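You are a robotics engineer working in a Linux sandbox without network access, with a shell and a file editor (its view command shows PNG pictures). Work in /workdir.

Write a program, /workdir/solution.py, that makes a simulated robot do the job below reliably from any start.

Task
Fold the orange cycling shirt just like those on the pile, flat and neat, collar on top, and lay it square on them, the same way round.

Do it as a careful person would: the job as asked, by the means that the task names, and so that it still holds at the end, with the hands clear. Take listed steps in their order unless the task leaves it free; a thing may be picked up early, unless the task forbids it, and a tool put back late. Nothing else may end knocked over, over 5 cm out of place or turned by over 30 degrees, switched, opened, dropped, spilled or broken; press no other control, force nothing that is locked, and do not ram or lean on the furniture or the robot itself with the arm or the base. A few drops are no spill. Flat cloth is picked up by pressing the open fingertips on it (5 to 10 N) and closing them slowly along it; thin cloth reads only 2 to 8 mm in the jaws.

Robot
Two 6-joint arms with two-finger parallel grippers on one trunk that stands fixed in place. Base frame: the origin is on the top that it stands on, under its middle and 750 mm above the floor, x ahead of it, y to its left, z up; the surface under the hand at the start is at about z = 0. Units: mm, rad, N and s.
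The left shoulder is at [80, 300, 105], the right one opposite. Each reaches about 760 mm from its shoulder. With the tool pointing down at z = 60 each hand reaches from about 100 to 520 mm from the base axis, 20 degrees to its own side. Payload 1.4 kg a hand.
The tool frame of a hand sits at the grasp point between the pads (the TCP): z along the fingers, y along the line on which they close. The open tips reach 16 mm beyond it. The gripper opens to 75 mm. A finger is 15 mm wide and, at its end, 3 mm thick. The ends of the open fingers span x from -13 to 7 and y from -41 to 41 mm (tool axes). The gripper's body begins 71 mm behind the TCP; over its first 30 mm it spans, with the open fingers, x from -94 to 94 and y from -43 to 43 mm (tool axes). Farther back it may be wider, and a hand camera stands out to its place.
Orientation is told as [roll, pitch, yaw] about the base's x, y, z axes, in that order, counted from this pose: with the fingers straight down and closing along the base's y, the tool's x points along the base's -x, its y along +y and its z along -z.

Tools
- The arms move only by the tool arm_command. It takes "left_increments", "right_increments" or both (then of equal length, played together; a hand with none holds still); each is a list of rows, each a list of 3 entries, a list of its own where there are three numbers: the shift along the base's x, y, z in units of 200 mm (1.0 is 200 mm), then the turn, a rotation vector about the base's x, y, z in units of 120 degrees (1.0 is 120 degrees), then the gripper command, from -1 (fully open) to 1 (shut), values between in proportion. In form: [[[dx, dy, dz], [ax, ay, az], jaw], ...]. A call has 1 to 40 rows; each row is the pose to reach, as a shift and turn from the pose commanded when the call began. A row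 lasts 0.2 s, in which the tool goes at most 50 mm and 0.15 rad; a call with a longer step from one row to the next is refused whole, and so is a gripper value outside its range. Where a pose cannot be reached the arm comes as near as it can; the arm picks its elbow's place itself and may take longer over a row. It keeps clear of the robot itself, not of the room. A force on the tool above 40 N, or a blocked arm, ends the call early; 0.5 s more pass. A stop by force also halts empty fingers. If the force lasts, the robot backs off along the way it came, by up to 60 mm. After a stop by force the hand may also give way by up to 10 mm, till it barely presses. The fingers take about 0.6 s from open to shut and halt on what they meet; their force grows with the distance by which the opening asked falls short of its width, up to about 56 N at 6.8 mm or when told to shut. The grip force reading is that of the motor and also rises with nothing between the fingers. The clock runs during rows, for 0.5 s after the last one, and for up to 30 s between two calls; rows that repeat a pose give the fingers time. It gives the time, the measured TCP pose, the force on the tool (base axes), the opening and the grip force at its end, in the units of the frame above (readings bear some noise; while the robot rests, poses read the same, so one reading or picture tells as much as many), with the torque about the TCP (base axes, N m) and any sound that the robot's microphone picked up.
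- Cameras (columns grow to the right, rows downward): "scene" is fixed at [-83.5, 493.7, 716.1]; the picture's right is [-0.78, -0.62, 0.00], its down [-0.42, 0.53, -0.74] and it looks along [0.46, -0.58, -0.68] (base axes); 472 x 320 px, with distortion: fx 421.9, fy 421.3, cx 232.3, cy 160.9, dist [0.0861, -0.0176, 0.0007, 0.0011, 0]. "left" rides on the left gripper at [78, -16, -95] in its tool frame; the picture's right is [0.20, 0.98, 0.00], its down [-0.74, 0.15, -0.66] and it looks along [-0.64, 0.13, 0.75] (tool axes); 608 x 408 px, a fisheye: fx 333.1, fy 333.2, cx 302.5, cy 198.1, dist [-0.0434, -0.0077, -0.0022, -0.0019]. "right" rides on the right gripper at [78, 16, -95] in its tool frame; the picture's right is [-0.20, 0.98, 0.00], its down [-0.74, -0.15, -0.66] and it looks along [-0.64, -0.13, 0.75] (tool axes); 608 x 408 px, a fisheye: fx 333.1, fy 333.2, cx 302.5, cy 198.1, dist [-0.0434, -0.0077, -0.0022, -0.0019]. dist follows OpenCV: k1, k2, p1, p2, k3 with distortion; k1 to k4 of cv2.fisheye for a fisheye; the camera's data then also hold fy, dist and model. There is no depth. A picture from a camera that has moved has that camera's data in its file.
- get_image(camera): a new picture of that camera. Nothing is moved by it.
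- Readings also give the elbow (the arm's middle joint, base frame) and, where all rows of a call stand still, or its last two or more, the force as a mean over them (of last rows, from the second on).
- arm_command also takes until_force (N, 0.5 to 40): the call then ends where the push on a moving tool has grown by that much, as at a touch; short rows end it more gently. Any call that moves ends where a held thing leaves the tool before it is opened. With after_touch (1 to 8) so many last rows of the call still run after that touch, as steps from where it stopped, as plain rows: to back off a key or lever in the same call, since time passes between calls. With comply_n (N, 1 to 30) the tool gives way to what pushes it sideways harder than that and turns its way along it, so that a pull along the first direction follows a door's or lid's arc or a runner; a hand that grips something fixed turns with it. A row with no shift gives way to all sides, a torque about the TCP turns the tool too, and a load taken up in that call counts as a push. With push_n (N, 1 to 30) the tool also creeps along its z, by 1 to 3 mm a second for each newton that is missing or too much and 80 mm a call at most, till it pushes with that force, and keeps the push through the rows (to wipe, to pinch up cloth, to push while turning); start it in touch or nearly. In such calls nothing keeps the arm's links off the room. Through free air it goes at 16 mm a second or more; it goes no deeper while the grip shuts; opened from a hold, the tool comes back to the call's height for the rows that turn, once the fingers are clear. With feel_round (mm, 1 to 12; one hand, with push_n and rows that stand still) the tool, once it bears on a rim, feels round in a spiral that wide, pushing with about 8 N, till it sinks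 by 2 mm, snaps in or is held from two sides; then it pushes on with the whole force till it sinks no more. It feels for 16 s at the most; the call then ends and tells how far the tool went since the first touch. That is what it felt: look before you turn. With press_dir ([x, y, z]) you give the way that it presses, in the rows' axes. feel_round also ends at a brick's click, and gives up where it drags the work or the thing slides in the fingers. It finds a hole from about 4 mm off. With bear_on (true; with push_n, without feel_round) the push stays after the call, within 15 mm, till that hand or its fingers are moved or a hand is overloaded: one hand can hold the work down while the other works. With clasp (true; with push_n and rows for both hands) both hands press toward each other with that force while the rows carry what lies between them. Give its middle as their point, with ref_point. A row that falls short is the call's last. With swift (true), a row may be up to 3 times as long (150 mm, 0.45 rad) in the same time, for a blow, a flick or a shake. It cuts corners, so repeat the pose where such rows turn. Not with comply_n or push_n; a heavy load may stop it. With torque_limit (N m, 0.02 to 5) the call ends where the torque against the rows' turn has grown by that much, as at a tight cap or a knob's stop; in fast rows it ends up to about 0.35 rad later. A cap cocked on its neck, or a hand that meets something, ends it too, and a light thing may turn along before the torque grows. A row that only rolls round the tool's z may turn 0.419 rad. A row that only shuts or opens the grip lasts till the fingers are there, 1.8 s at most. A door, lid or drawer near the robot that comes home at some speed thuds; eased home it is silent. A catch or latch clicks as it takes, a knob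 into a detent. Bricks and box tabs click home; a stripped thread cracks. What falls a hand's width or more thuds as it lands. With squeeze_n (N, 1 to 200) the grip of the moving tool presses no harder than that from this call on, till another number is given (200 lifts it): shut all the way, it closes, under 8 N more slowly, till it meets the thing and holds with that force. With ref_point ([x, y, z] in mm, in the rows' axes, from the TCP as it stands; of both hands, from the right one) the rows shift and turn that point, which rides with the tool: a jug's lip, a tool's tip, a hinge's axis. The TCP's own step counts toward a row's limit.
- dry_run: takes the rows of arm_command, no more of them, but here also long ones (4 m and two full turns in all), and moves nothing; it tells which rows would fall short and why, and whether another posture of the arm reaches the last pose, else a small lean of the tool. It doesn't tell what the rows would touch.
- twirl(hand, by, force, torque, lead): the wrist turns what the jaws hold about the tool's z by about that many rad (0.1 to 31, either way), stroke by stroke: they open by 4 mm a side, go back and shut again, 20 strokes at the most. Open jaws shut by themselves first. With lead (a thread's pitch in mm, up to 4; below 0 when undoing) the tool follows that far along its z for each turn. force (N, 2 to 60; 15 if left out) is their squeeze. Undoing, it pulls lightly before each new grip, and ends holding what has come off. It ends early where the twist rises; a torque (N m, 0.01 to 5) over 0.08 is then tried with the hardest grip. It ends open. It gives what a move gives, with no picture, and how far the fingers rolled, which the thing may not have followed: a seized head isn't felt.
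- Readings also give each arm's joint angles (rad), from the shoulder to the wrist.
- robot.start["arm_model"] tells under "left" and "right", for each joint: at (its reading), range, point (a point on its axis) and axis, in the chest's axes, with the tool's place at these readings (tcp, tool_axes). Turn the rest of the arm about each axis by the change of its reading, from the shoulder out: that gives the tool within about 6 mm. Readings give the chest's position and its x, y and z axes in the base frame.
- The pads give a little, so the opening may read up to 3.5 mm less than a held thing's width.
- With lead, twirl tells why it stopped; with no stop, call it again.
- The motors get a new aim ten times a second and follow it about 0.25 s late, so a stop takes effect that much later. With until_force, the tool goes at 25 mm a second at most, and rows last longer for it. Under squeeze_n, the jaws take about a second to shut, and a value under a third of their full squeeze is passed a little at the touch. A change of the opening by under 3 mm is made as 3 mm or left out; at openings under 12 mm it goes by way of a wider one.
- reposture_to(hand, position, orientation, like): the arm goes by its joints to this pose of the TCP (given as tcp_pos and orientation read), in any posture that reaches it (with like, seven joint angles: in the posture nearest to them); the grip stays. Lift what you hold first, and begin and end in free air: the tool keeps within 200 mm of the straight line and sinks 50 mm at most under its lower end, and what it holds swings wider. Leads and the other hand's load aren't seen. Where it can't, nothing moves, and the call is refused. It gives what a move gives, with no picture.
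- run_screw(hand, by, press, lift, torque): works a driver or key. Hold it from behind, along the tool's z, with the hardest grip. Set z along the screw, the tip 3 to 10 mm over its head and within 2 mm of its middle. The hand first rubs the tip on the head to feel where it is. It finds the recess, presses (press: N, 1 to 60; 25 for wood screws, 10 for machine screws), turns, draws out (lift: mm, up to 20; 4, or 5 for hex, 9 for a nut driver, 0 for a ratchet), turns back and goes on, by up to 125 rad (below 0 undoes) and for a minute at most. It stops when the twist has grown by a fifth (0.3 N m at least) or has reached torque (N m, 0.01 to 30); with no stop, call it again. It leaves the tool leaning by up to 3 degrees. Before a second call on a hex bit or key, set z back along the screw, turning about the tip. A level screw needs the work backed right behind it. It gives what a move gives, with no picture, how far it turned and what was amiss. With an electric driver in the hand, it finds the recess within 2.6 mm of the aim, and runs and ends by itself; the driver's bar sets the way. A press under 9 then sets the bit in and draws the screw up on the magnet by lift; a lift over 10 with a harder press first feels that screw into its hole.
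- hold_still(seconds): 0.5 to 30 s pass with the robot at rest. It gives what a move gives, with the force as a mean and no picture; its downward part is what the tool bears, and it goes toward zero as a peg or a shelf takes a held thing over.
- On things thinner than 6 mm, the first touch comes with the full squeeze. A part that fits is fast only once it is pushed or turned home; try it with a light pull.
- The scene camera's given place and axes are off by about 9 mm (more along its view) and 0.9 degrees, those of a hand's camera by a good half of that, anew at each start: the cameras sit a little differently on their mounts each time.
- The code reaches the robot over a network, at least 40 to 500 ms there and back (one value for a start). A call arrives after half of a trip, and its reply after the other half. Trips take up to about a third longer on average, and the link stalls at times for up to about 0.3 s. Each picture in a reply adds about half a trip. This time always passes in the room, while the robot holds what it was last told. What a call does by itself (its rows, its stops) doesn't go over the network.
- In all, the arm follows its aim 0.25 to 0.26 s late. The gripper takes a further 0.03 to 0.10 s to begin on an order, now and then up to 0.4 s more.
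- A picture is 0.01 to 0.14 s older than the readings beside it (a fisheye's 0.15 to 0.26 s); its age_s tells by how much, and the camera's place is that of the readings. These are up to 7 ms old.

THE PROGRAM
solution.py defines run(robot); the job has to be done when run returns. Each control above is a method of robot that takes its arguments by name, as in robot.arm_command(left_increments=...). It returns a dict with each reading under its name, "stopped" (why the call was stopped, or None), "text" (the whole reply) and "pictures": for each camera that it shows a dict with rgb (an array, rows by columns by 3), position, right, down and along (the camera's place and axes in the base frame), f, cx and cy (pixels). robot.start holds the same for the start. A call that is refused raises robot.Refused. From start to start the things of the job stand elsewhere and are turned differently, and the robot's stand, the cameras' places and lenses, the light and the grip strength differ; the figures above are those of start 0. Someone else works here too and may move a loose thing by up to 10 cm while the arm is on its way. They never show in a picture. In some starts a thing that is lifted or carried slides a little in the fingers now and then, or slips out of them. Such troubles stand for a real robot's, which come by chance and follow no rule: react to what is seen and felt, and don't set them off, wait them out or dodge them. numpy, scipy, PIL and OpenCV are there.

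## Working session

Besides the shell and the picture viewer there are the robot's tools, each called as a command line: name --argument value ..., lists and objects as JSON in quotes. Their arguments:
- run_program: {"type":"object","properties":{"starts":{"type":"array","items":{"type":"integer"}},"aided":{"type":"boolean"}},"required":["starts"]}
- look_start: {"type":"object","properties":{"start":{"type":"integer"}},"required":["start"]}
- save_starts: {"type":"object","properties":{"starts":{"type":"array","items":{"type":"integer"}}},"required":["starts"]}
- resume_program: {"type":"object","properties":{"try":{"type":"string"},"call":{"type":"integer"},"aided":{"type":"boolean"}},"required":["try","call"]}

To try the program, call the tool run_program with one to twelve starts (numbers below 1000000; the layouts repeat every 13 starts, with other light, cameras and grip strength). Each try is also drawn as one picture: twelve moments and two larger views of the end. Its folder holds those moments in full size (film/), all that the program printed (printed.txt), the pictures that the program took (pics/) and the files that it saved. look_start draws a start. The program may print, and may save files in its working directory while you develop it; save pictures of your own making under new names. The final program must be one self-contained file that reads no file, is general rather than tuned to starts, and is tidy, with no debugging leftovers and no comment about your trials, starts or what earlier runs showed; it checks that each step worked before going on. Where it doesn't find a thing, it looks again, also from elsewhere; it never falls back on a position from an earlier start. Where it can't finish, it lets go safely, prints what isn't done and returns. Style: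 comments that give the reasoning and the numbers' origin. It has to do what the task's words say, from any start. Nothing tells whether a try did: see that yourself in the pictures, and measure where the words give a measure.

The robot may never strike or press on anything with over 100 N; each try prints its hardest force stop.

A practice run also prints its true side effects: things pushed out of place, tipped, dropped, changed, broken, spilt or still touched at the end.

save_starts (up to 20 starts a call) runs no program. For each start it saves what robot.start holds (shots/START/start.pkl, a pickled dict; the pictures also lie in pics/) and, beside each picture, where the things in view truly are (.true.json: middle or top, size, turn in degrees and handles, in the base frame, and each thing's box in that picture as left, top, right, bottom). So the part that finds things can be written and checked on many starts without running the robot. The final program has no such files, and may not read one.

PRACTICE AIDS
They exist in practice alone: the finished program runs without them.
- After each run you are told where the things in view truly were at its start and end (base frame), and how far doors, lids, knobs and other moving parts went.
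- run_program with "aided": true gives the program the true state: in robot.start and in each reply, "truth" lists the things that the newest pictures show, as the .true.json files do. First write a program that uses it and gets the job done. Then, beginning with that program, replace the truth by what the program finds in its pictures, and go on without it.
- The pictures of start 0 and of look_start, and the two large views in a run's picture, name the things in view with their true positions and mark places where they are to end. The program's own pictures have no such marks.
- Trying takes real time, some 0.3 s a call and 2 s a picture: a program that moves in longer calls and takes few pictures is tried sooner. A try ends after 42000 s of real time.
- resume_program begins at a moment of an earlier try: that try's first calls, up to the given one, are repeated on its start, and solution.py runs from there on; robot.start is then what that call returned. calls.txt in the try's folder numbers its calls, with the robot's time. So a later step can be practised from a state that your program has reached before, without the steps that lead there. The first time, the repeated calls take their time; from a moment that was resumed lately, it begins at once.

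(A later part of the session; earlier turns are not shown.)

```bash
cd /workdir; cat src/d_job.py
```

```text
# ---------------------------------------------------------------- handling cloth

PINCH_FORCE = 10    # the upper end of the force with which flat cloth is to be picked up
SLIDE_FORCE = 8     # the pads then hold the cloth far better than the table does
EMPTY = 0.5         # jaws that hold nothing read less than this
ONE_PLY = 1.55      # one ply, doubled by the pinch, reads 1.3 in the jaws; the shirt's two read 2.4 or more
TOO_THICK = 14      # the folded shirt reads 8 at most, so more than this is something else
HALF_SPAN = 62      # two hands that lean 20 degrees apart can pinch twice this from each other


def arc(start, end, headings, height, z_end, shares, bulge=(0, 0)):
    """Goals that turn a flap over, at these shares of the way and at its end. Cloth does not stretch,
    so the height must keep the tips inside the half circle about the crease."""
    return [aim_at(start + (end - start) * f + np.sin(np.pi * f) * np.asarray(bulge),
                   10 + (z_end - 10) * f + (height - (10 + z_end) / 2) * np.sin(np.pi * f)**0.8,
                   headings[0] + (headings[1] - headings[0]) * f) for f in (*shares, 1.0)]


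def flat(shifts):
    """Shifts along the table, in three dimensions."""
    return np.pad(np.atleast_2d(shifts), ((0, 0), (0, 1)))


def amend(ways, i, shifts):
    for arm, q in shifted(step_of(ways, i), flat(shifts)).items():
        ways[arm][i] = q


def pressing(step, newtons):
    return {arm: arm.pressed(q, newtons) for arm, q in step.items()}


def aimed(arms):
    return {arm: arm.aimed_posture() for arm in arms}


def holding(arms, least=EMPTY, most=np.inf):
    return all(arm.opening < 5 and least < arm.read("finger_gap") < most for arm in arms)


def hover(grips, opening):
    """Brings the open fingertips 55 mm over their grips. Of two hands, the higher one goes first."""
    over = shifted(grips, [0, 0, 55], True)
    high = shifted(over, [0, 0, 55])
    for arm in sorted(grips, key=lambda arm: -arm.tip()[0][2]):
        arm.travel(high[arm], opening=opening)
    if move(through(over), 40, opening):
        raise Trouble("a hand could not get down to the table")
    note("hover", *grips)


def set_down(grips):
    """Lowers the fingertips till they touch. Returns by how much each is higher than planned."""
    depths = np.array([[0, 0, arm.tip(q)[0][2] - arm.lowest(q) - 4] for arm, q in grips.items()])
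    # The table may be 10 mm higher than the readings have it, so the last 21 mm go at a third of the speed.
    high, low = (shifted(grips, depths + [0, 0, z], True) for z in (21, 0))
    move({arm: np.linspace(high[arm], low[arm], 5) for arm in grips}, 16, touching=True)
    return [[0, 0, arm.tip()[0][2] - arm.tip(q)[0][2]] for arm, q in grips.items()]


def pinch(grips, opening, least):
    """Presses the hovering fingertips on the cloth, closes them slowly and lifts a little. Tells
    whether each hand has cloth, thicker than `least`, and nothing else."""
    touch = shifted(grips, set_down(grips), True)
    # A slight tremor in the force keeps the joints from sticking.
    rows = through(*(pressing(touch, PINCH_FORCE + 0.6 * (-1)**i) for i in range(15)))
    move(rows, 16, [opening, *np.linspace(opening, 0, 13), 0], touching=True)
    note("shut", *grips)
    if not holding(grips, most=TOO_THICK):
        return False
    move(through(shifted(grips, [0, 0, 24], True)), 14, 0)
    note("pinched", *grips)
    return holding(grips, least)


def rise(arms):
    """Up to 120 mm at least, from where a quick move clears the pile; two hands also draw apart."""
    now = aimed(arms)
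    tips = np.array([arm.tip(q)[0] for arm, q in now.items()])
    up = np.outer(np.maximum(45, 120 - tips[:, 2]), [0, 0, 1])
    move(through(shifted(now, up / 2), shifted(now, up + (tips - tips.mean(0)) * [0.25, 0.25, 0])), 35)


def let_go(arms, forward=(0, 0), opening=30, iron=0):
    """Opens while moving on by `forward`, half the opening or more, so that no finger rakes the flap
    back, strokes it flat for another `iron` mm and rises."""
    now, forward = aimed(arms), at(forward, 0)
    clear = forward + iron * unit(forward)
    steps = [shifted(now, by) for by in (forward / 2, forward, clear, clear + [0, 0, 14])]
    move(through(*steps), 15, [opening / 2] + [opening] * 3)
    rise(arms)


def let_down(arms):
    """Lowers what the hands hold, to just over the pile's height, and lets go."""
    now = aimed(arms)
    move(through(shifted(now, [[0, 0, min(0, 75 - arm.tip(q)[0][2])] for arm, q in now.items()])), 25)
    let_go(arms)


def put_back(ways, reached):
    """Goes back the way the hands came, which lays the cloth as it was, and lets go."""
    if any(holding([arm]) for arm in ways):
        steps = [step_of(ways, i) for i in range(reached, 0, -1)]
        move(through(*steps, shifted(step_of(ways, 0), [0, 0, 12])), 25, 0)
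    let_down(ways)


def carry(ways, length, first, last=None, swift=False):
    """Moves held cloth along a part of the ways and says so, or else puts it back: if a hand has lost
    it or the way is barred."""
    lead = next(iter(ways))
    for _ in range(3):
        stopped = move({arm: way[first:last] for arm, way in ways.items()}, length, 0, swift=swift)
        if not stopped and holding(ways):
            return True
        first += int(np.argmin([np.linalg.norm(lead.tip(q)[0] - lead.tip()[0]) for q in ways[lead][first:last]]))
        note("stopped", stopped, first)
        if not holding(ways):
            break
    put_back(ways, first)
    return False


def displacement(arm, expected, z):
    """How far the cloth's edges round a hovering hand lie from the expected ones, as its own camera
    sees them, or None if they are not there at all."""
    seen = arm.picture().edges_near(arm.tip()[0][:2], 120, z)[::3]
    if len(seen) < 12:
        note("inplace", arm.hand, len(seen))
        return None
    tree = cKDTree(expected)
    # The small second term keeps the shift along a straight edge, which cannot be seen, at zero.
    # Counting from 100 makes the solver's relative nudges 1 mm, about the edge points' spacing.
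    fit = least_squares(lambda d: np.r_[tree.query(seen - d + 100)[0], 0.3 * (d - 100)], [100.0, 100.0],
                        loss="cauchy", f_scale=4, diff_step=0.01)
    note("inplace", arm.hand, len(seen), fit.x - 100, float(np.median(fit.fun[:-2])))
    return fit.x - 100 if np.median(fit.fun[:-2]) < 5 and np.linalg.norm(fit.x - 100) < 28 else None


def trailed(arms, collar, outline):
    """Where the strip's collar end has trailed to, as each hand's own camera sees it: a frame for
    each hand, or None. `outline` is that end's edge, in the frame `collar` where it is expected."""
    seen = [collar.local(arm.picture().edges_near(collar.world([-10, 0]), 170, 4))[::3] for arm in arms]
    seen, tree = [points[points[:, 0] < 95] for points in seen], cKDTree(outline)

    def frames(x):
        return [Frame(x[:2] + own, x[2]) for own in x[3:].reshape(2, 2)]

    def misfit(x):
        # The strip swings about its hem, 400 mm away, and the cameras disagree by a few mm only.
        return np.r_[np.concatenate([tree.query(f.local(points))[0] for f, points in zip(frames(x), seen)]),
                     0.1 * x[0], 0.2 * (x[1] + 400 * x[2]), 0.8 * x[3:]]

    fits = [least_squares(lambda x: misfit(x - 100), 100 + np.r_[u, v, -v / 400, 0, 0, 0, 0], loss="cauchy", f_scale=4,
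                          diff_step=[0.01, 0.01, 5e-5] + [0.01] * 4, x_scale=[1, 1, 0.01, 1, 1, 1, 1], max_nfev=30)
            for u in (-15, 15) for v in (-25, 0, 25)]
    fit = min(fits, key=lambda fit: fit.cost)
    note("trailed", [len(points) for points in seen], np.sum(fit.fun[:-6] < 4), fit.x - 100)
    if np.sum(fit.fun[:-6] < 4) <= 25 or np.abs(fit.x[:2] - 100).max() >= 55:
        return None
    return [collar.moved(f.origin, f.angle) for f in frames(fit.x - 100)]


def jaw_turn(arm, places, angles):
    """By how much the jaws must be turned off these bearings to pinch at these places. They have to be
    level, so a far hand can only lean about the line on which they close, and only with its wrist
    outward. It reaches 460 mm upright and, with that line across its reach, 85 mm more."""
    needed = np.arcsin(np.clip((arm.reach(places) - 460) / 85, 0, 1))
    off = arm.side * wrap(angles - bearing((places - arm.base).T))
    return arm.side * np.where(needed > 0, np.clip(needed - off, 0, np.pi / 2), 0)


# ---------------------------------------------------------------- making room

def placed(shape, origins, angles):
    """The shape's points for each of these origins and angles; a shape for each will do too."""
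    c, s = np.cos(angles)[:, None], np.sin(angles)[:, None]
    u, v = np.moveaxis(np.asarray(shape, float), -1, 0)
    return origins[:, None] + np.stack([c * u - s * v, s * u + c * v], -1)


def only(frame):
    return frame.origin[None], np.array([frame.angle])


def walked(frame, kinds, share):
    """Where the strip is after a share of these slides: the u at which it is pressed, the u about
    which it turns, how far it is drawn along and by how much it turns."""
    _, pivot, far, by = kinds.T
    by = share * by
    ahead = share * far * np.sinc(by / 2 / np.pi) * toward(frame.angle + by / 2)
    shifts = np.outer(frame.axes[0], pivot) + ahead - pivot * toward(frame.angle + by)
    return frame.origin + shifts.T, frame.angle + by


def pushed(pile, frame, kinds, share, gap):
    """Where the pile is after a share of these pushes (bearing in its frame, length, curvature), and
    the fingertips `gap` behind it. They slip along its side, so it only goes ahead, like a cart."""
    way, far, bend = kinds.T
    by = share * far * bend
    origins = frame.origin + (share * far * np.sinc(by / 2 / np.pi) * toward(frame.angle + way + by / 2)).T
    # Friction resists a curve with the force times 6000 mm^2 (between the values for a slab that bears
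    # evenly and at its corners) times the curvature; the fingertips stand that far off the middle.
    depth = np.where(np.abs(np.cos(way)) > 0.5, pile.length, pile.width) / 2 + 10 + gap
    tips = placed(np.c_[-depth, -6000 * bend][:, None], origins, frame.angle + way + by)[:, 0]
    return origins, frame.angle + by, tips


def best_move(frame, kinds, outcomes, cost):
    """The first of the one or two moves of these kinds that lead where `cost` is least, their own
    effort included, or None if it is best to stay."""
    plans = [(cost(*only(frame))[0], None)]
    ends, turns, efforts = outcomes(frame)
    for kind, end, angle, effort, left in zip(kinds, ends, turns, efforts, cost(ends, turns)):
        if np.isfinite(effort):
            then_ends, then_turns, then = outcomes(Frame(end, angle))
            plans.append((effort + min(left, 12 + (then + cost(then_ends, then_turns)).min()), kind))
    note("steps", float(plans[0][0]), float(min(p[0] for p in plans)))
    return min(plans, key=lambda p: p[0])[1]


# ---------------------------------------------------------------- the job

# The sleeves' creases, outward from the pile's edge. The turn of the cloth uses up a few mm at the
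# shoulder. The hem follows the sleeve only in part and spreads again when the shirt hangs, so it is
# aimed much narrower, to stay hidden under the shoulders.
CREASE_AT_SHOULDER, CREASE_AT_HEM = 8, -24
CUFF_GRIP = -14     # from the cuff's middle toward the armpit
HEM_DEPTH = 17      # the grips lie so far in from the hem: half the opening of 30 and a margin
HEM_SHORT = 25      # the pinched cloth unrolls when let go, so the hands stop so far short of the collar
HEM_IRON = 24       # and stroke on for that length
FOLD_OPENING = 44   # wide enough for one fingertip to stand beyond the fold, so that all layers are taken
FOLD_TAKEN = 33     # the shirt's length that is in and beyond the jaws when they hold the fold
FOOT_ROOM = 42      # the hanging hem splays out by up to 35 mm, and must pass the pile's edge
FOOT_SHIFT = -4     # the hanging shirt's foot lies so many mm to the left of its grips' middle


class Job:
    def __init__(self, robot):
        self.robot = robot
        left, right = self.arms = [Arm(robot, hand) for hand in HANDS]
        left.other, right.other = right, left
        self.last = None        # the arm that last worked alone
        self.shirt = self.frame = self.outline = None   # the orange shirt's cut, its frame and its edge as last seen
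        self.packet = self.pile = self.table = None
        self.home = None        # where the pile stood, once it has been pushed
        self.doubted = False

    # ------------------------------------------------------------ choosing arms

    def alone(self, arm):
        arm.other.park()
        self.last = arm
        return arm

    def one_hand(self, choices, level=1, flipping=0):
        """The way of the arm that goes through one of these lists of goals with least strain."""
        plans = [plan({arm: goals}, level, flipping) for arm in self.arms for goals in choices
                 if max(arm.reach(goal.tip[:2]) for goal in goals) < 700]
        ways, cost = min(plans, key=lambda p: p[1] - 3 * (self.last in p[0]), default=(None, np.inf))
        if cost > 60:
            raise Trouble("neither hand reaches the place")
        note("plan", ways, cost)
        self.alone(*ways)
        return ways

    def two_hands(self, goals):
        """Both arms' ways through two lists of goals side by side, the left one first."""
        ways, cost = plan(dict(zip(self.arms, goals)))
        note("plan", ways, cost)
        if cost > 75:
            raise Trouble("the two hands do not reach the place together")
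        return ways

    def strain(self, u, origins, angles, far, near=220):
        """By how many mm two hands side by side, at this u in each of these frames, are outside the zone
        where they hardly need to lean: not too far, nor too near their own bases, the other arm's base or
        the mast, and with the right arm not swung outward."""
        grips = np.moveaxis(placed([(u, 70), (u, -70)], origins, angles), 1, 0)
        x, y = (grips[1] - self.arms[1].base).T
        excess = [-y - 0.1 * x]
        for arm, grip in zip(self.arms, grips):
            excess += [arm.reach(grip) - far, near - arm.reach(grip), near - 30 - arm.other.reach(grip),
                       near - 50 - np.hypot(*grip.T)]
        return np.linalg.norm(np.maximum(excess, 0), axis=0)

    def nearest_reach(self, points):
        return np.min([arm.reach(points) for arm in self.arms], axis=0)

    # ------------------------------------------------------------ looking

    def look(self, region, side=0):
        arm = min(self.arms, key=lambda arm: arm.reach(region.mean(0)) - 120 * (arm is self.last))
        return self.alone(arm).look(region, side)

    def other_side(self):
        """The side to which the last hand's wrist is not rolled, for a view from elsewhere."""
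        return -np.sign(self.last.posture()[5])

    def find_shirt(self, hint):
        """A view of the flat shirt and its rough frame, from over the hint or else from elsewhere."""
< truncated lines 305-622 >
...----------------------------------------------------- moving the pile

    def lay_strain(self, origins, angles):
        """`strain` over a pile that stands so, from where the hands let go to where they come down."""
        half = self.pile.length / 2
        return self.strain(half - 25, origins, angles, 505) + self.strain(-half - FOOT_ROOM, origins, angles, 500, 195)

    def pile_in_reach(self):
        """Leaning makes up for this much strain, which is better than to disturb the pile."""
        note("laystrain", self.lay_strain(*only(self.pile.frame)))
        return self.lay_strain(*only(self.pile.frame))[0] < 110

    def best_push(self, cost, shirt):
        """The push that best brings the pile toward a place that `cost` finds good, on the table and
        clear of the shirt if one is given, or None if the pile is best left alone."""
        pile = self.pile
        kinds = np.array(list(itertools.product(np.arange(4) * np.pi / 2, np.r_[30:120:15, 120:400:30],
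                                                np.arange(-3, 4) / 1000)))

        def outcomes(frame):
            fine = np.ones(len(kinds), bool)
            for share, gap in ((0, 30), (0.5, 0), (1, 0)):
                ends, turns, tips = pushed(pile, frame, kinds, share, gap)
                corners = placed(box(pile.length, pile.width), ends, turns)
                fine &= (self.nearest_reach(tips) > 210) & (self.nearest_reach(tips) < 540)
                fine &= self.table.margin(corners).min(1) > (0 if share else -10)
                if shirt:
                    fine &= (shirt.distance(corners).min(1) > 25) & (shirt.distance(ends) > pile.width / 2 + 25)
                    fine &= shirt.distance(tips) > 60
            return ends, turns, np.where(fine, 8 + 0.04 * kinds[:, 1] + 1500 * np.abs(kinds[:, 2]), np.inf)

        return best_move(pile.frame, kinds, outcomes, cost)

    def push_pile(self, kind):
        """Pushes the pile by its lowest shirt's edge. The fingertips must stay under the bulge of that
        edge and yet off the table, whose height reads up to 8 mm differently from place to place. So
        the push goes in legs of 150 mm at most, and each begins by feeling for the table."""
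        pile, legs = self.pile, int(np.ceil(kind[1] / 150))
        goals, frames = [], []
        for leg, (part, gap) in itertools.product(range(legs), ((0, 30), (0, 12), (0.5, 0), (1, 0))):
            (end,), (angle,), (tip,) = pushed(pile, pile.frame, kind[None], (leg + part) / legs, gap)
            ahead = toward(angle + kind[0])
            goals.append(aim_at(tip, 0, bearing(ahead) - np.pi / 2, 0.4 * ahead))
            frames.append(Frame(end, angle))
        note("goal", kind * [2 / np.pi, 1, 1000], end, float(np.degrees(wrap(angle))))
        # The fingers' edge on the camera's side is the steep one; the other would shove the upper shirts.
        ways = self.one_hand([goals], len(goals), 40)
        (arm, way), = ways.items()
        hover(shifted(step_of(ways, 0), [0, 0, 25]), 74)
        for i, (q, frame) in enumerate(zip(way, frames)):
            step = {arm: q}
            if i % 4 == 0:
                move(through(pressing(shifted(step, set_down(step), True), 6)), 16, touching=True)
                lift = height = np.clip(arm.lowest(), -10, 12) + Packet.THICKNESS / 4
                # Joint friction leaves a rising hand some 9 mm under its aim.
                move(through(shifted(step, [0, 0, height + 12], True)), 16)
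                continue
            pile.frame = frame
            raised = shifted(step, [0, 0, lift + arm.tip(q)[0][2] - arm.lowest(q)], True)
            if move(through(raised), 18, touching=True) or np.linalg.norm((arm.tip()[0] - arm.tip(q)[0])[:2]) > 25:
                break
            note("pushing", float(height), float(arm.lowest()), float(lift))
            lift += np.clip(0.7 * (height - arm.lowest()), -4, 4)
        back = shifted({arm: arm.posture()}, at(-25 * toward(pile.frame.angle + kind[0]), 8))
        move(through(back, shifted(back, [0, 0, 110])), 30)

    def draw_pile_near(self):
        """Brings the pile within both hands' reach, if it is not."""
        for _ in range(5):
            self.watch_pile()
            kind = None if self.pile_in_reach() else self.best_push(self.lay_strain, self.packet)
            if kind is None:
                return
            self.home = self.home or self.pile.frame
            self.push_pile(kind)
        raise Trouble("the pile could not be brought within reach")

    def put_pile_back(self):
        """Pushes the pile home to within half of the 50 mm allowed, a degree counting as 1.5 mm. With
        the shirt on top, it is followed by that."""
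        def away(origins, angles):
            return np.linalg.norm(origins - self.home.origin, axis=1) + 90 * np.abs(wrap(angles - self.home.angle))

        if not self.home:
            return
        stacked, under = self.packet.height > 0, self.packet.frame.seen(self.pile.frame)
        over = self.pile.frame.seen(self.packet.frame)
        for _ in range(5):
            kind = None if away(*only(self.pile.frame))[0] < 26 else self.best_push(away, not stacked and self.packet)
            if kind is None:
                break
            self.push_pile(kind)
            if stacked:
                self.packet.frame = self.pile.frame.moved(*over)
                self.watch_packet()
                self.pile.frame = self.packet.frame.moved(*under)
            else:
                self.watch_pile()
        shift, turned = self.home.seen(self.pile.frame)
        note("home", shift, turned)
        if np.linalg.norm(shift) > 50 or abs(turned) > np.radians(30):
            raise Trouble(f"the pile is {np.linalg.norm(shift):.0f} mm and {np.degrees(turned):.0f} degrees off its place")

    # ------------------------------------------------------------ stacking

    def turning_place(self):
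        """A free place where the folded shirt, fold first to the robot, is in both hands' reach."""
        packet = self.packet
        # A far pile will be drawn to the middle, on its own side; the shirt makes room for that.
        pile = self.pile.frame if self.pile_in_reach() else Frame([330, 90 * np.sign(self.pile.frame.origin[1])], 0)
        x, y, angles = (g.ravel() for g in np.meshgrid(np.arange(250, 480, 10), np.arange(-300, 301, 10),
                                                       np.radians(np.arange(-30, 41, 5))))
        origins, radius = np.c_[x, y], np.hypot(packet.length, packet.width) / 2
        room = np.minimum(self.table.margin(origins) + 10, self.pile.distance(origins, pile) - 20)
        cost = (self.strain(-packet.length / 2, origins, angles, 450, 250) + 5 * np.maximum(radius - room, 0)
                + 0.1 * np.linalg.norm(origins - packet.frame.origin, axis=1) + 30 * np.abs(wrap(angles - pile.angle)))
        note("goal", origins[np.argmin(cost)], float(np.degrees(angles[np.argmin(cost)])), float(cost.min()))
        return Frame(origins[np.argmin(cost)], angles[np.argmin(cost)] + np.pi)

    def turn_round(self):
        """Turns the folded shirt fold first to the robot. Hanging from there and laid down away from
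        the robot, it comes to lie the other side up, as the pile's shirts do."""
        self.watch_pile()
        goal = self.turning_place()
        for _ in range(3):
            start = self.packet.frame
            least = start.seen(goal)[1]
            # It gets to its place first, so as to have room for the rest of the turn.
            self.slide([[start.between(goal, min(1, 1.5 * s), swing * s) for s in np.linspace(0, 1, 7)]
                        for swing in (least, least - 2 * np.pi * np.sign(least)) if abs(swing) < 3.9],
                       6, (np.pi / 2, np.pi / 4, -np.pi / 4, 0))
            self.packet.frame = goal
            self.check_packet()
            shift, turned = goal.seen(self.packet.frame)
            if np.linalg.norm(shift) < 50 and abs(turned) < 0.5:
                return
        raise Trouble("the folded shirt does not slide with the hand")

    def lay_goals(self):
        """The hands' goals from the fold's corners to their place on the pile: the grip, three upward,
        three across, one down in front of the pile and six round its near edge."""
        packet, pile = self.packet, self.pile
        local = packet.frame.local(self.outline)
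        across = local[local[:, 0] > local[:, 0].max() - 60, 1]
        middle, half = (across.max() + across.min()) / 2, max(np.ptp(across) / 2 - 26, HALF_SPAN)
        # With the jaws' middle 8 mm in from the fold, the outer fingertip stands on the table.
        corners = packet.frame.world([(end_at(local, v, 1) - 8, v) for v in (middle + half, middle - half)])
        fold = Frame(corners.mean(0), bearing(corners[0] - corners[1]) - np.pi / 2)
        swing = wrap(pile.frame.angle + np.pi - fold.angle)
        hang, edge = packet.length - FOLD_TAKEN, np.array([-pile.length / 2 - 4, pile.height])
        # A fold that is off square hangs the collar to one side, by 0.7 of what a stiff sheet would.
        skew = 0.7 * wrap(fold.angle - packet.frame.angle)
        aside = FOOT_SHIFT + skew * hang
        top, front, lifted = pile.height + hang + 28, edge[0] - FOOT_ROOM, fold.moved([-0.3 * hang, 0])
        # The fold rises toward the collar, so that the rest is peeled off the table and not dragged.
        steps = [(fold.between(lifted, s**1.5, 0), 20 + (top - 20) * s) for s in (0.15, 0.55, 1)]
        steps += [(lifted.between(pile.frame.moved([front, aside]), s, swing * s), top) for s in (0.33, 0.67, 1)]
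        # Let down on its foot, the shirt would crumple. So it hangs 85 mm down the pile's side and is
        # drawn up over the edge, which keeps it taut and smooths it.
        near, last = hang - 85, np.array([packet.length / 2 - FOLD_TAKEN, pile.height + 12]) - edge
        steps.append((Frame(pile.frame.world([front, aside]), fold.angle + swing), pile.height + near))
        for s in (0.25, 0.45, 0.65, 0.8, 0.92, 1):
            angle, radius = s * np.arctan2(*last), near + (np.linalg.norm(last) - near) * s**1.5
            u, z = edge + radius * np.array([np.sin(angle), np.cos(angle)])
            v = aside + (FOOT_SHIFT / 2 - aside) * s
            steps.append((Frame(pile.frame.world([u, v]), fold.angle + swing - skew * s), z))
        # The hands lean apart and draw the fold 4 mm taut. In the pinch they also lean so that the outer
        # fingertip is lower, by the 6 mm that the pressed packet is thick. Hanging, the sleeves' weight
        # would swing the sides open; leaning 16 degrees more than in the pinch turns them back in.
        tilt, leans = 6 / FOLD_OPENING, np.interp(range(len(steps)), (0, 2, 6, 8, 11), (0.45, 0.75, 0.75, 0.65, 0.4))
        return [[aim_at(fold.world([0, side * half]), 2, fold.angle, [-tilt, -0.25 * side] @ fold.axes)]
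                + [aim_at(f.world([0, side * (half + 2)]), z, f.angle, -lean * side * f.axes[1], 60)
                   for (f, z), lean in zip(steps, leans)] for side in (-1, 1)]

    def pile_has_moved(self, views):
        """Whether a view shows the pile's edge well outside where it was. The shirt hides much of it,
        and from close by the edge of a pile that was left alone is good to 20 mm only."""
        pile, misses = self.pile, []
        for view in views:
            edges = [view.on_plane(rays, pile.height - Packet.THICKNESS / 2) for rays, _ in pile_edges(view) if len(rays) > 50]
            misses.append(min((np.percentile(pile.distance(edge), 90) for edge in edges), default=0))
        note("bare", np.array(misses))
        return max(misses) > 32

    def lay(self):
        """Lifts the folded shirt by the corners of its fold and lays it on the pile, or else leaves it
        where it was. Tells which."""
        packet = self.packet
        ways = self.two_hands(self.lay_goals())
        if not (self.take(ways, FOLD_OPENING, self.outline, 9, (1, 1, 0.5))
                and carry(ways, 28, 1, 4) and carry(ways, 22, 4, 7)):
            return False
        if self.pile_has_moved([arm.picture() for arm in self.arms]):
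            put_back(ways, 6)
            return False
        if not carry(ways, 18, 7):
            return False
        note("laid", *ways)
        let_go(ways, 16 * self.pile.frame.axes[0], 34, 16)
        self.packet = Packet(self.pile.frame, packet.length, packet.width, self.pile.height)
        return True

    def overhang(self):
        """By how much the shirt's edges miss the pile's at the most. The pile's outline, which rounds
        off, is 5 mm inside its full size."""
        pile, local = self.pile, self.pile.frame.local(self.outline)
        ends = [way * end_at(local, v, way) - pile.length / 2 - 5 for way in (-1, 1) for v in (-50, 50)]
        sides = [way * end_at(local[:, ::-1], u, way) - pile.width / 2 - 5 for way in (-1, 1) for u in (-70, 0, 80)]
        note("misfit", np.round(ends), np.round(sides), *self.pile.frame.seen(self.packet.frame))
        return np.abs(ends + sides).max()

    def stack(self):
        for _ in range(4):
            self.draw_pile_near()
            self.check_packet()
            if self.lay():
                break
        else:
            raise Trouble("the folded shirt could not be lifted")
        self.watch_packet()
        if abs(self.pile.frame.seen(self.packet.frame)[1]) > np.pi / 4:
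            raise Trouble("the shirt lies on the pile the wrong way round")
        overhang = self.overhang()
        if overhang > 25:       # what the task allows
            raise Trouble(f"the shirt's edge is {overhang:.0f} mm off the pile's")

    def free_hands(self):
        """Lets down whatever a hand still holds and lifts the hands from the table."""
        for arm in self.arms:
            if holding(self.arms):
                let_down(self.arms)
            elif holding([arm]) or arm.tip()[0][2] < 90:
                let_down([arm])

    def park(self):
        for arm in self.arms:
            arm.park()


def attempt(steps):
    """Runs these steps in turn; if one fails, says what is left undone and why."""
    for i, (_, step) in enumerate(steps):
        try:
            step()
        except Exception as trouble:    # whatever it is, the hands must still be got clear
            note("trouble")
            print(f"Not done: {', '.join(name for name, _ in steps[i:])} ({trouble}).")
            return


def run(robot):
    job = Job(robot)
    attempt([("finding the shirt and the pile", job.survey), ("folding the sides", job.fold_sides),
             ("folding the hem up", job.fold_hem), ("turning the shirt round", job.turn_round),
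             ("laying it square on the pile", job.stack)])
    for step in (("letting go", job.free_hands), ("putting the pile back", job.put_pile_back),
                 ("parking the arms", job.park)):
        attempt([step])
```

```bash
cd /workdir; sed -n 300,470p src/d_job.py
```

```text
        """The side to which the last hand's wrist is not rolled, for a view from elsewhere."""
        return -np.sign(self.last.posture()[5])

    def find_shirt(self, hint):
        """A view of the flat shirt and its rough frame, from over the hint or else from elsewhere."""
        for middle in [hint] + [(350, y) for y in (0, -280, 280)]:
            view = self.look(ring(middle, 250))
            points = view.flat_outline()
            if len(points) > 200:
                frame, misfit = find_flat_shirt(points)
                note("found", len(points), float(misfit))
                if misfit < 25:
                    return view, frame
        raise Trouble("the orange shirt was not found")

    def survey(self):
        """Measures the flat shirt, and by it the arms' errors, then the pile and the table."""
        views = [View(self.robot.start["pictures"][arm.hand], arm) for arm in self.arms]
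        seen = np.vstack([view.flat_outline() for view in views])
        hint = np.clip(np.median(seen, axis=0), [330, -260], [430, 260]) if len(seen) else (350, 0)
        for _ in range(3):
            view, frame = self.find_shirt(hint)
            views.append(view)
            outline = frame.world(along_line(Shirt().outline, 60))
            # Three views for each arm, with the wrist rolled to either side and as it is in a pinch,
            # tell the joints' errors apart.
            for arm in (view.arm, view.arm.other):
                self.alone(arm)
                if arm is not view.arm:
                    views.append(arm.look(outline))
                side, middle = self.other_side(), frame.world([200, 0]) - arm.base
                out = np.clip((np.linalg.norm(middle) - 420) / 400, 0, 0.6)
                arm.travel(np.array([-arm.side * bearing(middle), 0.1 + out, 1.5 - out, 1.43, np.pi / 2, 0]))
                views += [arm.picture(), arm.look(outline, side)]
            self.frame, self.shirt, misfit = calibrate(views, frame)
            note("calibrated", self, misfit)
            if misfit < 2:
                break
            # The views disagree, as they do if someone has moved the shirt in between.
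            views = []
            for arm in self.arms:
                arm.offsets, arm.mount = np.zeros((2, 6))
        else:
            raise Trouble("the orange shirt does not lie flat and still")
        self.find_pile(views)
        self.table = Table(views, self.pile)
        note("table", self)

    def find_pile(self, views):
        """Looks where the views hint at a pile, then all over the table, and adds its views to them."""
        places, tried = [(300, y) for y in (0, 250, -250, 480, -480)] + [(500, y) for y in (200, -200)], []
        least = 2 * Packet.THICKNESS
        for _ in range(10):
            hints = [np.median(view.on_plane(rays, 30), axis=0) for view in views[::-1] if view.shut
                     for rays, _ in pile_edges(view) if len(rays) > 100]
            fresh = [np.array(p, float) for p in hints + places if p[0] > 120 and self.nearest_reach(p) < 560
                     and all(np.linalg.norm(p - old) > 60 for old in tried)]
            if not fresh:
                break
            tried.append(fresh[0])
            views.append(self.look(ring(fresh[0], 190)))
            first = see_pile(views[-1], least)
            if not first:
                continue
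            views.append(self.last.look(ring(first.frame.origin, 170), self.other_side()))
            second = see_pile(views[-1], least)
            self.pile = second and see_pile(views[-1], pile_height(views[-2:], (first, second), self.shirt))
            if self.pile:
                for arm in self.arms:
                    arm.pile = self.pile
                note("pile", self)
                return
        raise Trouble("the pile of folded shirts was not found")

    def watch_pile(self):
        """Brings the pile's frame up to date, if need be by a wider view and one from elsewhere."""
        side = 0
        for radius in (170, 280, 280):
            view = self.look(ring(self.pile.frame.origin, radius), side)
            seen = see_pile(view, self.pile.height)
            # Nobody turns it round, so one that seems to be is partly covered.
            if seen and abs(self.pile.frame.seen(seen.frame)[1]) < np.pi / 2:
                self.pile.frame = seen.frame
                note("pile", self, view)
                return
            side = self.other_side()
        raise Trouble("the pile is no longer to be seen")

    def see_shirt(self, region, z):
        """Finds the whole outline of the orange cloth, if need be by a wider view from elsewhere."""
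        side, middle = 0, region.mean(0)
        region = region - middle
        for wider in (1, 1.2, 1.6):
            view = self.look(middle + wider * region, side)
            edge = view.shirt_edge()
            if edge is not None:
                rays, own, _ = edge
                self.outline = view.on_plane(rays[own], z)
                if own.mean() > 0.8 or wider > 1.5:
                    return view
                middle = (self.outline.min(0) + self.outline.max(0)) / 2
            side = self.other_side()
        raise Trouble("the orange shirt is no longer to be seen")

    def watch_shirt(self, folded):
        """Brings the shirt's frame up to date by the edges that stay in place when these sides are
        folded: the collar, the middle of the hem and any other side."""
        half, length = self.shirt.half, self.shirt.length
        across = [0] + [side * (150 if side in folded else 260) for side in (1, -1)]
        view = self.see_shirt(self.frame.world([(u, v) for u in (-30, 120, 280, length + 20) for v in across]), 4)
        marks = [along_line(np.vstack([half[3::-1], half[1:4] * [1, -1]]), 3),
                 along_line([(length, -60), (length, 60)], 6)]
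        marks += [along_line(half[4:] * [1, side], 25) for side in (1, -1) if side not in folded]
        self.frame = follow(self.frame, np.vstack(marks), self.outline, view)
        note("watch", self, view)

    def watch_packet(self):
        """Measures the folded shirt anew. Its edge lies 9 mm over what it rests on."""
        view = self.see_shirt(ring(self.packet.frame.origin, 170), self.packet.height + 9)
        self.packet = refit_packet(self.outline, self.packet)
        note("packet", self, view)
        return view

    def check_packet(self):
        self.watch_packet()
        if max(abs(self.packet.length - self.pile.length), abs(self.packet.width - self.pile.width)) > 60:
            raise Trouble("the shirt has not the shape of a folded one")

    # ------------------------------------------------------------ pinching and sliding

    def take(self, ways, opening, expected, z, shares, least=ONE_PLY):
        """Pinches the cloth at the start of the ways, or else leaves it and says so. Each hand first
        makes up for what its camera and its readings show it to be off, and by these shares of that
        in the next steps."""
        grips = step_of(ways, 0)
        hover(grips, opening)
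        seen = [displacement(arm, expected, z) for arm in grips]
        # Someone may have moved the cloth. If a fresh look has just confirmed its place, that counts.
        self.doubted = all(shift is None for shift in seen) and not self.doubted
        if self.doubted:
            rise(ways)
            return False
        shifts = np.array([(0 if shift is None else shift) + limit((arm.tip(q)[0] - arm.tip()[0])[:2], 10)
                           for shift, (arm, q) in zip(seen, grips.items())])
        grips = shifted(grips, flat(shifts), True)
        for arm, q in grips.items():
            ways[arm][0] = q
        for i, share in enumerate(shares, 1):
            amend(ways, i, share * shifts)
        move(through(shifted(grips, [0, 0, 32], True)), 30)
        if pinch(grips, opening, least):
            return True
        move(through(shifted(grips, [0, 0, 12])), 14)
        let_go(ways, opening=opening)
        return False

    def slide(self, paths, z, jaw_angles):
        """Slides the cloth with two wide-open fingertips pressed on it, through the frames of one of
        these paths and with the jaws at one of these angles to them."""
        ways = self.one_hand([[aim_at(f.origin, z, f.angle + angle) for f in path]
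                              for path in paths for angle in jaw_angles], len(paths[0]))
        (arm, way), = ways.items()
        hover({arm: way[0]}, 74)
        higher = set_down({arm: way[0]})
        steps = [shifted({arm: q}, higher, True) for q in way]
        move(through(*(pressing(step, SLIDE_FORCE) for step in steps[:1] + steps)), 16, touching=True)
        note("laid", arm)
        # The soft wrist trails its aim; making up for that at the end brings the load to its goal.
        (tip, tool), (wanted, wanted_tool) = arm.tip(), arm.tip(steps[-1][arm])
        goal = Goal(wanted + at(limit((wanted - tip)[:2], 25), 0),
                    2 * bearing(wanted_tool[:, 1]) - bearing(tool[:, 1]), wanted_tool[:, 2])
```

```bash
cd /workdir; sed -n 470,628p src/d_job.py
```

```text
                    2 * bearing(wanted_tool[:, 1]) - bearing(tool[:, 1]), wanted_tool[:, 2])
        move(through(pressing(solve({arm: goal}, steps[-1], True)[0], SLIDE_FORCE)), 10, touching=True)
        here = {arm: arm.posture()}
        move(through(pressing(here, SLIDE_FORCE / 2), shifted(here, [0, 0, 25]), shifted(here, [0, 0, 110])), 30)

    # ------------------------------------------------------------ folding the sides

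    def fold_sleeve(self, side, along):
        """Pinches a sleeve, so far along from its cuff's middle, and swings it and the shirt's side
        over the back."""
        f, cuff = self.frame, self.shirt.cuff * [1, side]
        inward = -side * normal(unit(cuff[1] - cuff[0]))
        crease = np.array([(0, side * (self.pile.width / 2 + CREASE_AT_SHOULDER)),
                           (self.shirt.length, side * (self.pile.width / 2 + CREASE_AT_HEM))])
        held = cuff.mean(0) + 20 * inward + along * unit(cuff[1] - cuff[0])
        # The pinch gathers 22 mm of cloth, so the hand stops that short of its grip's mirror image.
        back = mirror(held + inward, *crease) - mirror(held, *crease)
        target = mirror(held, *crease) + 22 * back
        heading = f.angle + bearing(inward)
        # A low, quick arc that bows toward the hem throws the side over instead of lifting the body.
        goals = arc(f.world(held), f.world(target), (heading, heading + wrap(bearing(-back) - bearing(inward))),
                    0.58 * np.linalg.norm(target - held) / 2, 14, (0.15, 0.4, 0.65, 0.88), 15 * f.axes[0])
        ways = self.one_hand([[aim_at(f.world(held), 2, heading)] + goals])
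        if (self.take(ways, 30, f.world(along_line(self.shirt.outline, 1)), 4, (1, 0.5))
                and carry(ways, 125, 1, -1, True) and carry(ways, 20, len(goals))):
            note("laid", *ways)
            let_go(ways, -15 * back @ f.axes, 24, 20)

    def fold_sides(self):
        folded = []
        for side in (1, -1):
            for along in CUFF_GRIP + np.array([0, 0, 14, 24]):
                self.fold_sleeve(side, along)
                self.watch_shirt(folded + [side])
                # Even the unfolded body, without its sleeve, would reach 75 mm beyond the pile's edge.
                if (side * self.frame.local(self.outline)[:, 1]).max() < self.pile.width / 2 + 50:
                    break
                self.watch_shirt(folded)
            else:
                raise Trouble("a sleeve could not be folded in")
            folded.append(side)

    # ------------------------------------------------------------ folding the hem

    def hem_strain(self, origins, angles):
        """`strain` for folding a strip whose collar lies so, and how far the hands then best draw it
        away from the robot between pinching its hem and folding. Held cloth lets them lean more."""
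        hem, pulls = self.shirt.length - HEM_DEPTH, np.arange(10, 111, 10)
        later = [self.strain(hem + pull, origins, angles, 590) + 0.05 * pull
                 + self.strain(pull + HEM_SHORT - 20 - HEM_IRON, origins, angles, 540, 190) for pull in pulls]
        askew = sum(np.abs(jaw_turn(arm, placed([(hem, arm.side * 70)], origins, angles)[:, 0], angles))
                    for arm in self.arms)
        return (self.strain(hem, origins, angles, 510) + 25 * askew + np.min(later, axis=0),
                pulls[np.argmin(later, axis=0)])

    def walk_strip(self):
        """Takes a step toward a free place where both hands reach both ends of the strip, if that is
        worth it, and says so. Slid by its middle the strip would buckle, so it is swung and drawn by
        one end at a time, about the place where the table's friction lets it turn of itself."""
        length = self.shirt.length
        corners = box(length + 10, self.pile.width + 8) + [length / 2 - 8, 0]
        edge = along_line(np.vstack([corners, corners[:1]]), 45)
        kinds = np.array([(press, pivot, np.sign(press - pivot) * far, by) for press, pivot in ((120, 350), (310, 78))
                          for far in range(0, 161, 20) for by in np.radians(np.arange(-45, 46, 5))])

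        def outcomes(frame):
            fine = self.nearest_reach(frame.world(kinds[:, :1] * [1, 0])) < 490
            for share in (0.35, 0.7, 1):
                ends, turns = walked(frame, kinds, share)
                points = placed(edge, ends, turns)
                fine &= (self.table.margin(points).min(1) > 0) & (self.pile.distance(points).min(1) > 25)
                # The mast and the arms' bases are about 35 mm in radius.
                fine &= np.minimum(self.nearest_reach(points), np.linalg.norm(points, axis=-1)).min(1) > 55
            return ends, turns, np.where(fine, 28 + 0.04 * np.abs(kinds[:, 2]) + 20 * np.abs(kinds[:, 3]), np.inf)

        def cost(origins, angles):
            room = self.pile.distance(placed(edge, origins, angles)).min(1)
            return self.hem_strain(origins, angles)[0] + np.maximum(50 - room, 0)

        kind = best_move(self.frame, kinds, outcomes, cost)
        if kind is None:
            return False
        path = [Frame(*(x[0] for x in walked(self.frame, kind[None], share))) for share in np.linspace(0, 1, 5)]
        note("goal", kind * [1, 1, 1, 57.3], path[-1].origin, float(np.degrees(path[-1].angle)))
        self.slide([[frame.moved([kind[0], 0]) for frame in path]], 4, (0, 0.5, -0.5, np.pi / 2))
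        self.frame = path[-1]
        return True

    def hem_goals(self):
        """The hands' goals for the half fold, the collar's frame and how far it gets drawn along. A
        slide may leave the strip bent, so each end is measured for itself."""
        u, length = self.frame.local(self.outline)[:, 0], self.shirt.length
        collar = square_up(self.outline[u < 0.55 * length], self.frame)
        collar = collar.moved([end_at(collar.local(self.outline), 0, -1), 0])
        hem = square_up(self.outline[u > 0.55 * length], self.frame.moved([length - 20, 0]))
        local = hem.local(self.outline)
        half = max(width_of(local[u > 0.55 * length]) / 2 - 19, HALF_SPAN)
        pull = self.hem_strain(*only(collar))[1][0]
        slack = 5       # of the pull goes into straightening the strip
        grips = [hem.world([end_at(local, arm.side * half, 1) - HEM_DEPTH, arm.side * half]) for arm in self.arms]
        note("strip", collar.origin, float(np.degrees(collar.angle)), *collar.seen(hem), float(half), pull)
        goals = []
        for arm, grip in zip(self.arms, grips):
            askew = float(jaw_turn(arm, grip, hem.angle))
            # Closing along the strip, the inner finger has itself drawn it on by half the opening.
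            own = hem.local(grip)[0] - hem.local(grips)[:, 0].mean() + 15 * (1 - np.cos(askew))
            drawn, target = collar.world([(collar.local(grips)[:, 0].mean() + own + pull, arm.side * half),
                                          (pull - slack + HEM_SHORT, arm.side * half)])
            # Turning the flap over mirrors a pinch that is askew.
            headings = collar.angle + askew, collar.angle - askew
            goals.append([aim_at(grip, 2, hem.angle + askew), aim_at(drawn - (pull - 3) * collar.axes[0], 24, headings[0]),
                          aim_at(drawn, 22, headings[0]),
                          *arc(drawn, target, headings, length / 4, 18, (0.1, 0.3, 0.55, 0.8, 0.93))])
        return goals, collar, pull - slack

    def fold_in_half(self, least):
        """Pinches the hem by its corners, draws the strip straight and lays the hem on the shoulders.
        Tells whether it got so far."""
        goals, collar, drawn = self.hem_goals()
        ways, outline = self.two_hands(goals), collar.local(self.outline)
        if not (self.take(ways, 30, self.outline, 4, (1, 1, 1, 0.7, 0.4), least) and carry(ways, 20, 1, 3)):
            return False
        self.frame = collar = collar.moved([drawn, 0])
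        if not carry(ways, 35, 3, 7):
            return False
        note("apex", *ways)
        # Just short of the shoulders, the hands look where those have got to.
        frames = trailed(self.arms, collar, outline[outline[:, 0] < 150])
        if frames:
            for i in (7, 8):
                tips = [arm.tip(ways[arm][i])[0][:2] for arm in self.arms]
                amend(ways, i, [f.world(collar.local(tip)) - tip for f, tip in zip(frames, tips)])
            collar = frames[0]
        if not carry(ways, 20, 7):
            return False
        note("laid", *ways)
        let_go(ways, -15 * collar.axes[0], 18, HEM_IRON)
        self.packet = Packet(collar.moved([self.shirt.length / 4, 0]), self.pile.length, self.pile.width)
        return True

    def fold_hem(self):
        for _ in range(4):
            if not self.walk_strip():
                break
            self.watch_shirt((1, -1))
        # The strip's top ply wraps the others, so it will do if two pinches have got no more.
        for least in (ONE_PLY, ONE_PLY, EMPTY, EMPTY, EMPTY):
            if self.fold_in_half(least):
                return self.check_packet()
            self.watch_shirt((1, -1))
        raise Trouble("the hem could not be pinched")

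    # ------------------------------------------------------------ moving the pile

    def lay_strain(self, origins, angles):
        """`strain` over a pile that stands so, from where the hands let go to where they come down."""
        half = self.pile.length / 2
        return self.strain(half - 25, origins, angles, 505) + self.strain(-half - FOOT_ROOM, origins, angles, 500, 195)
```

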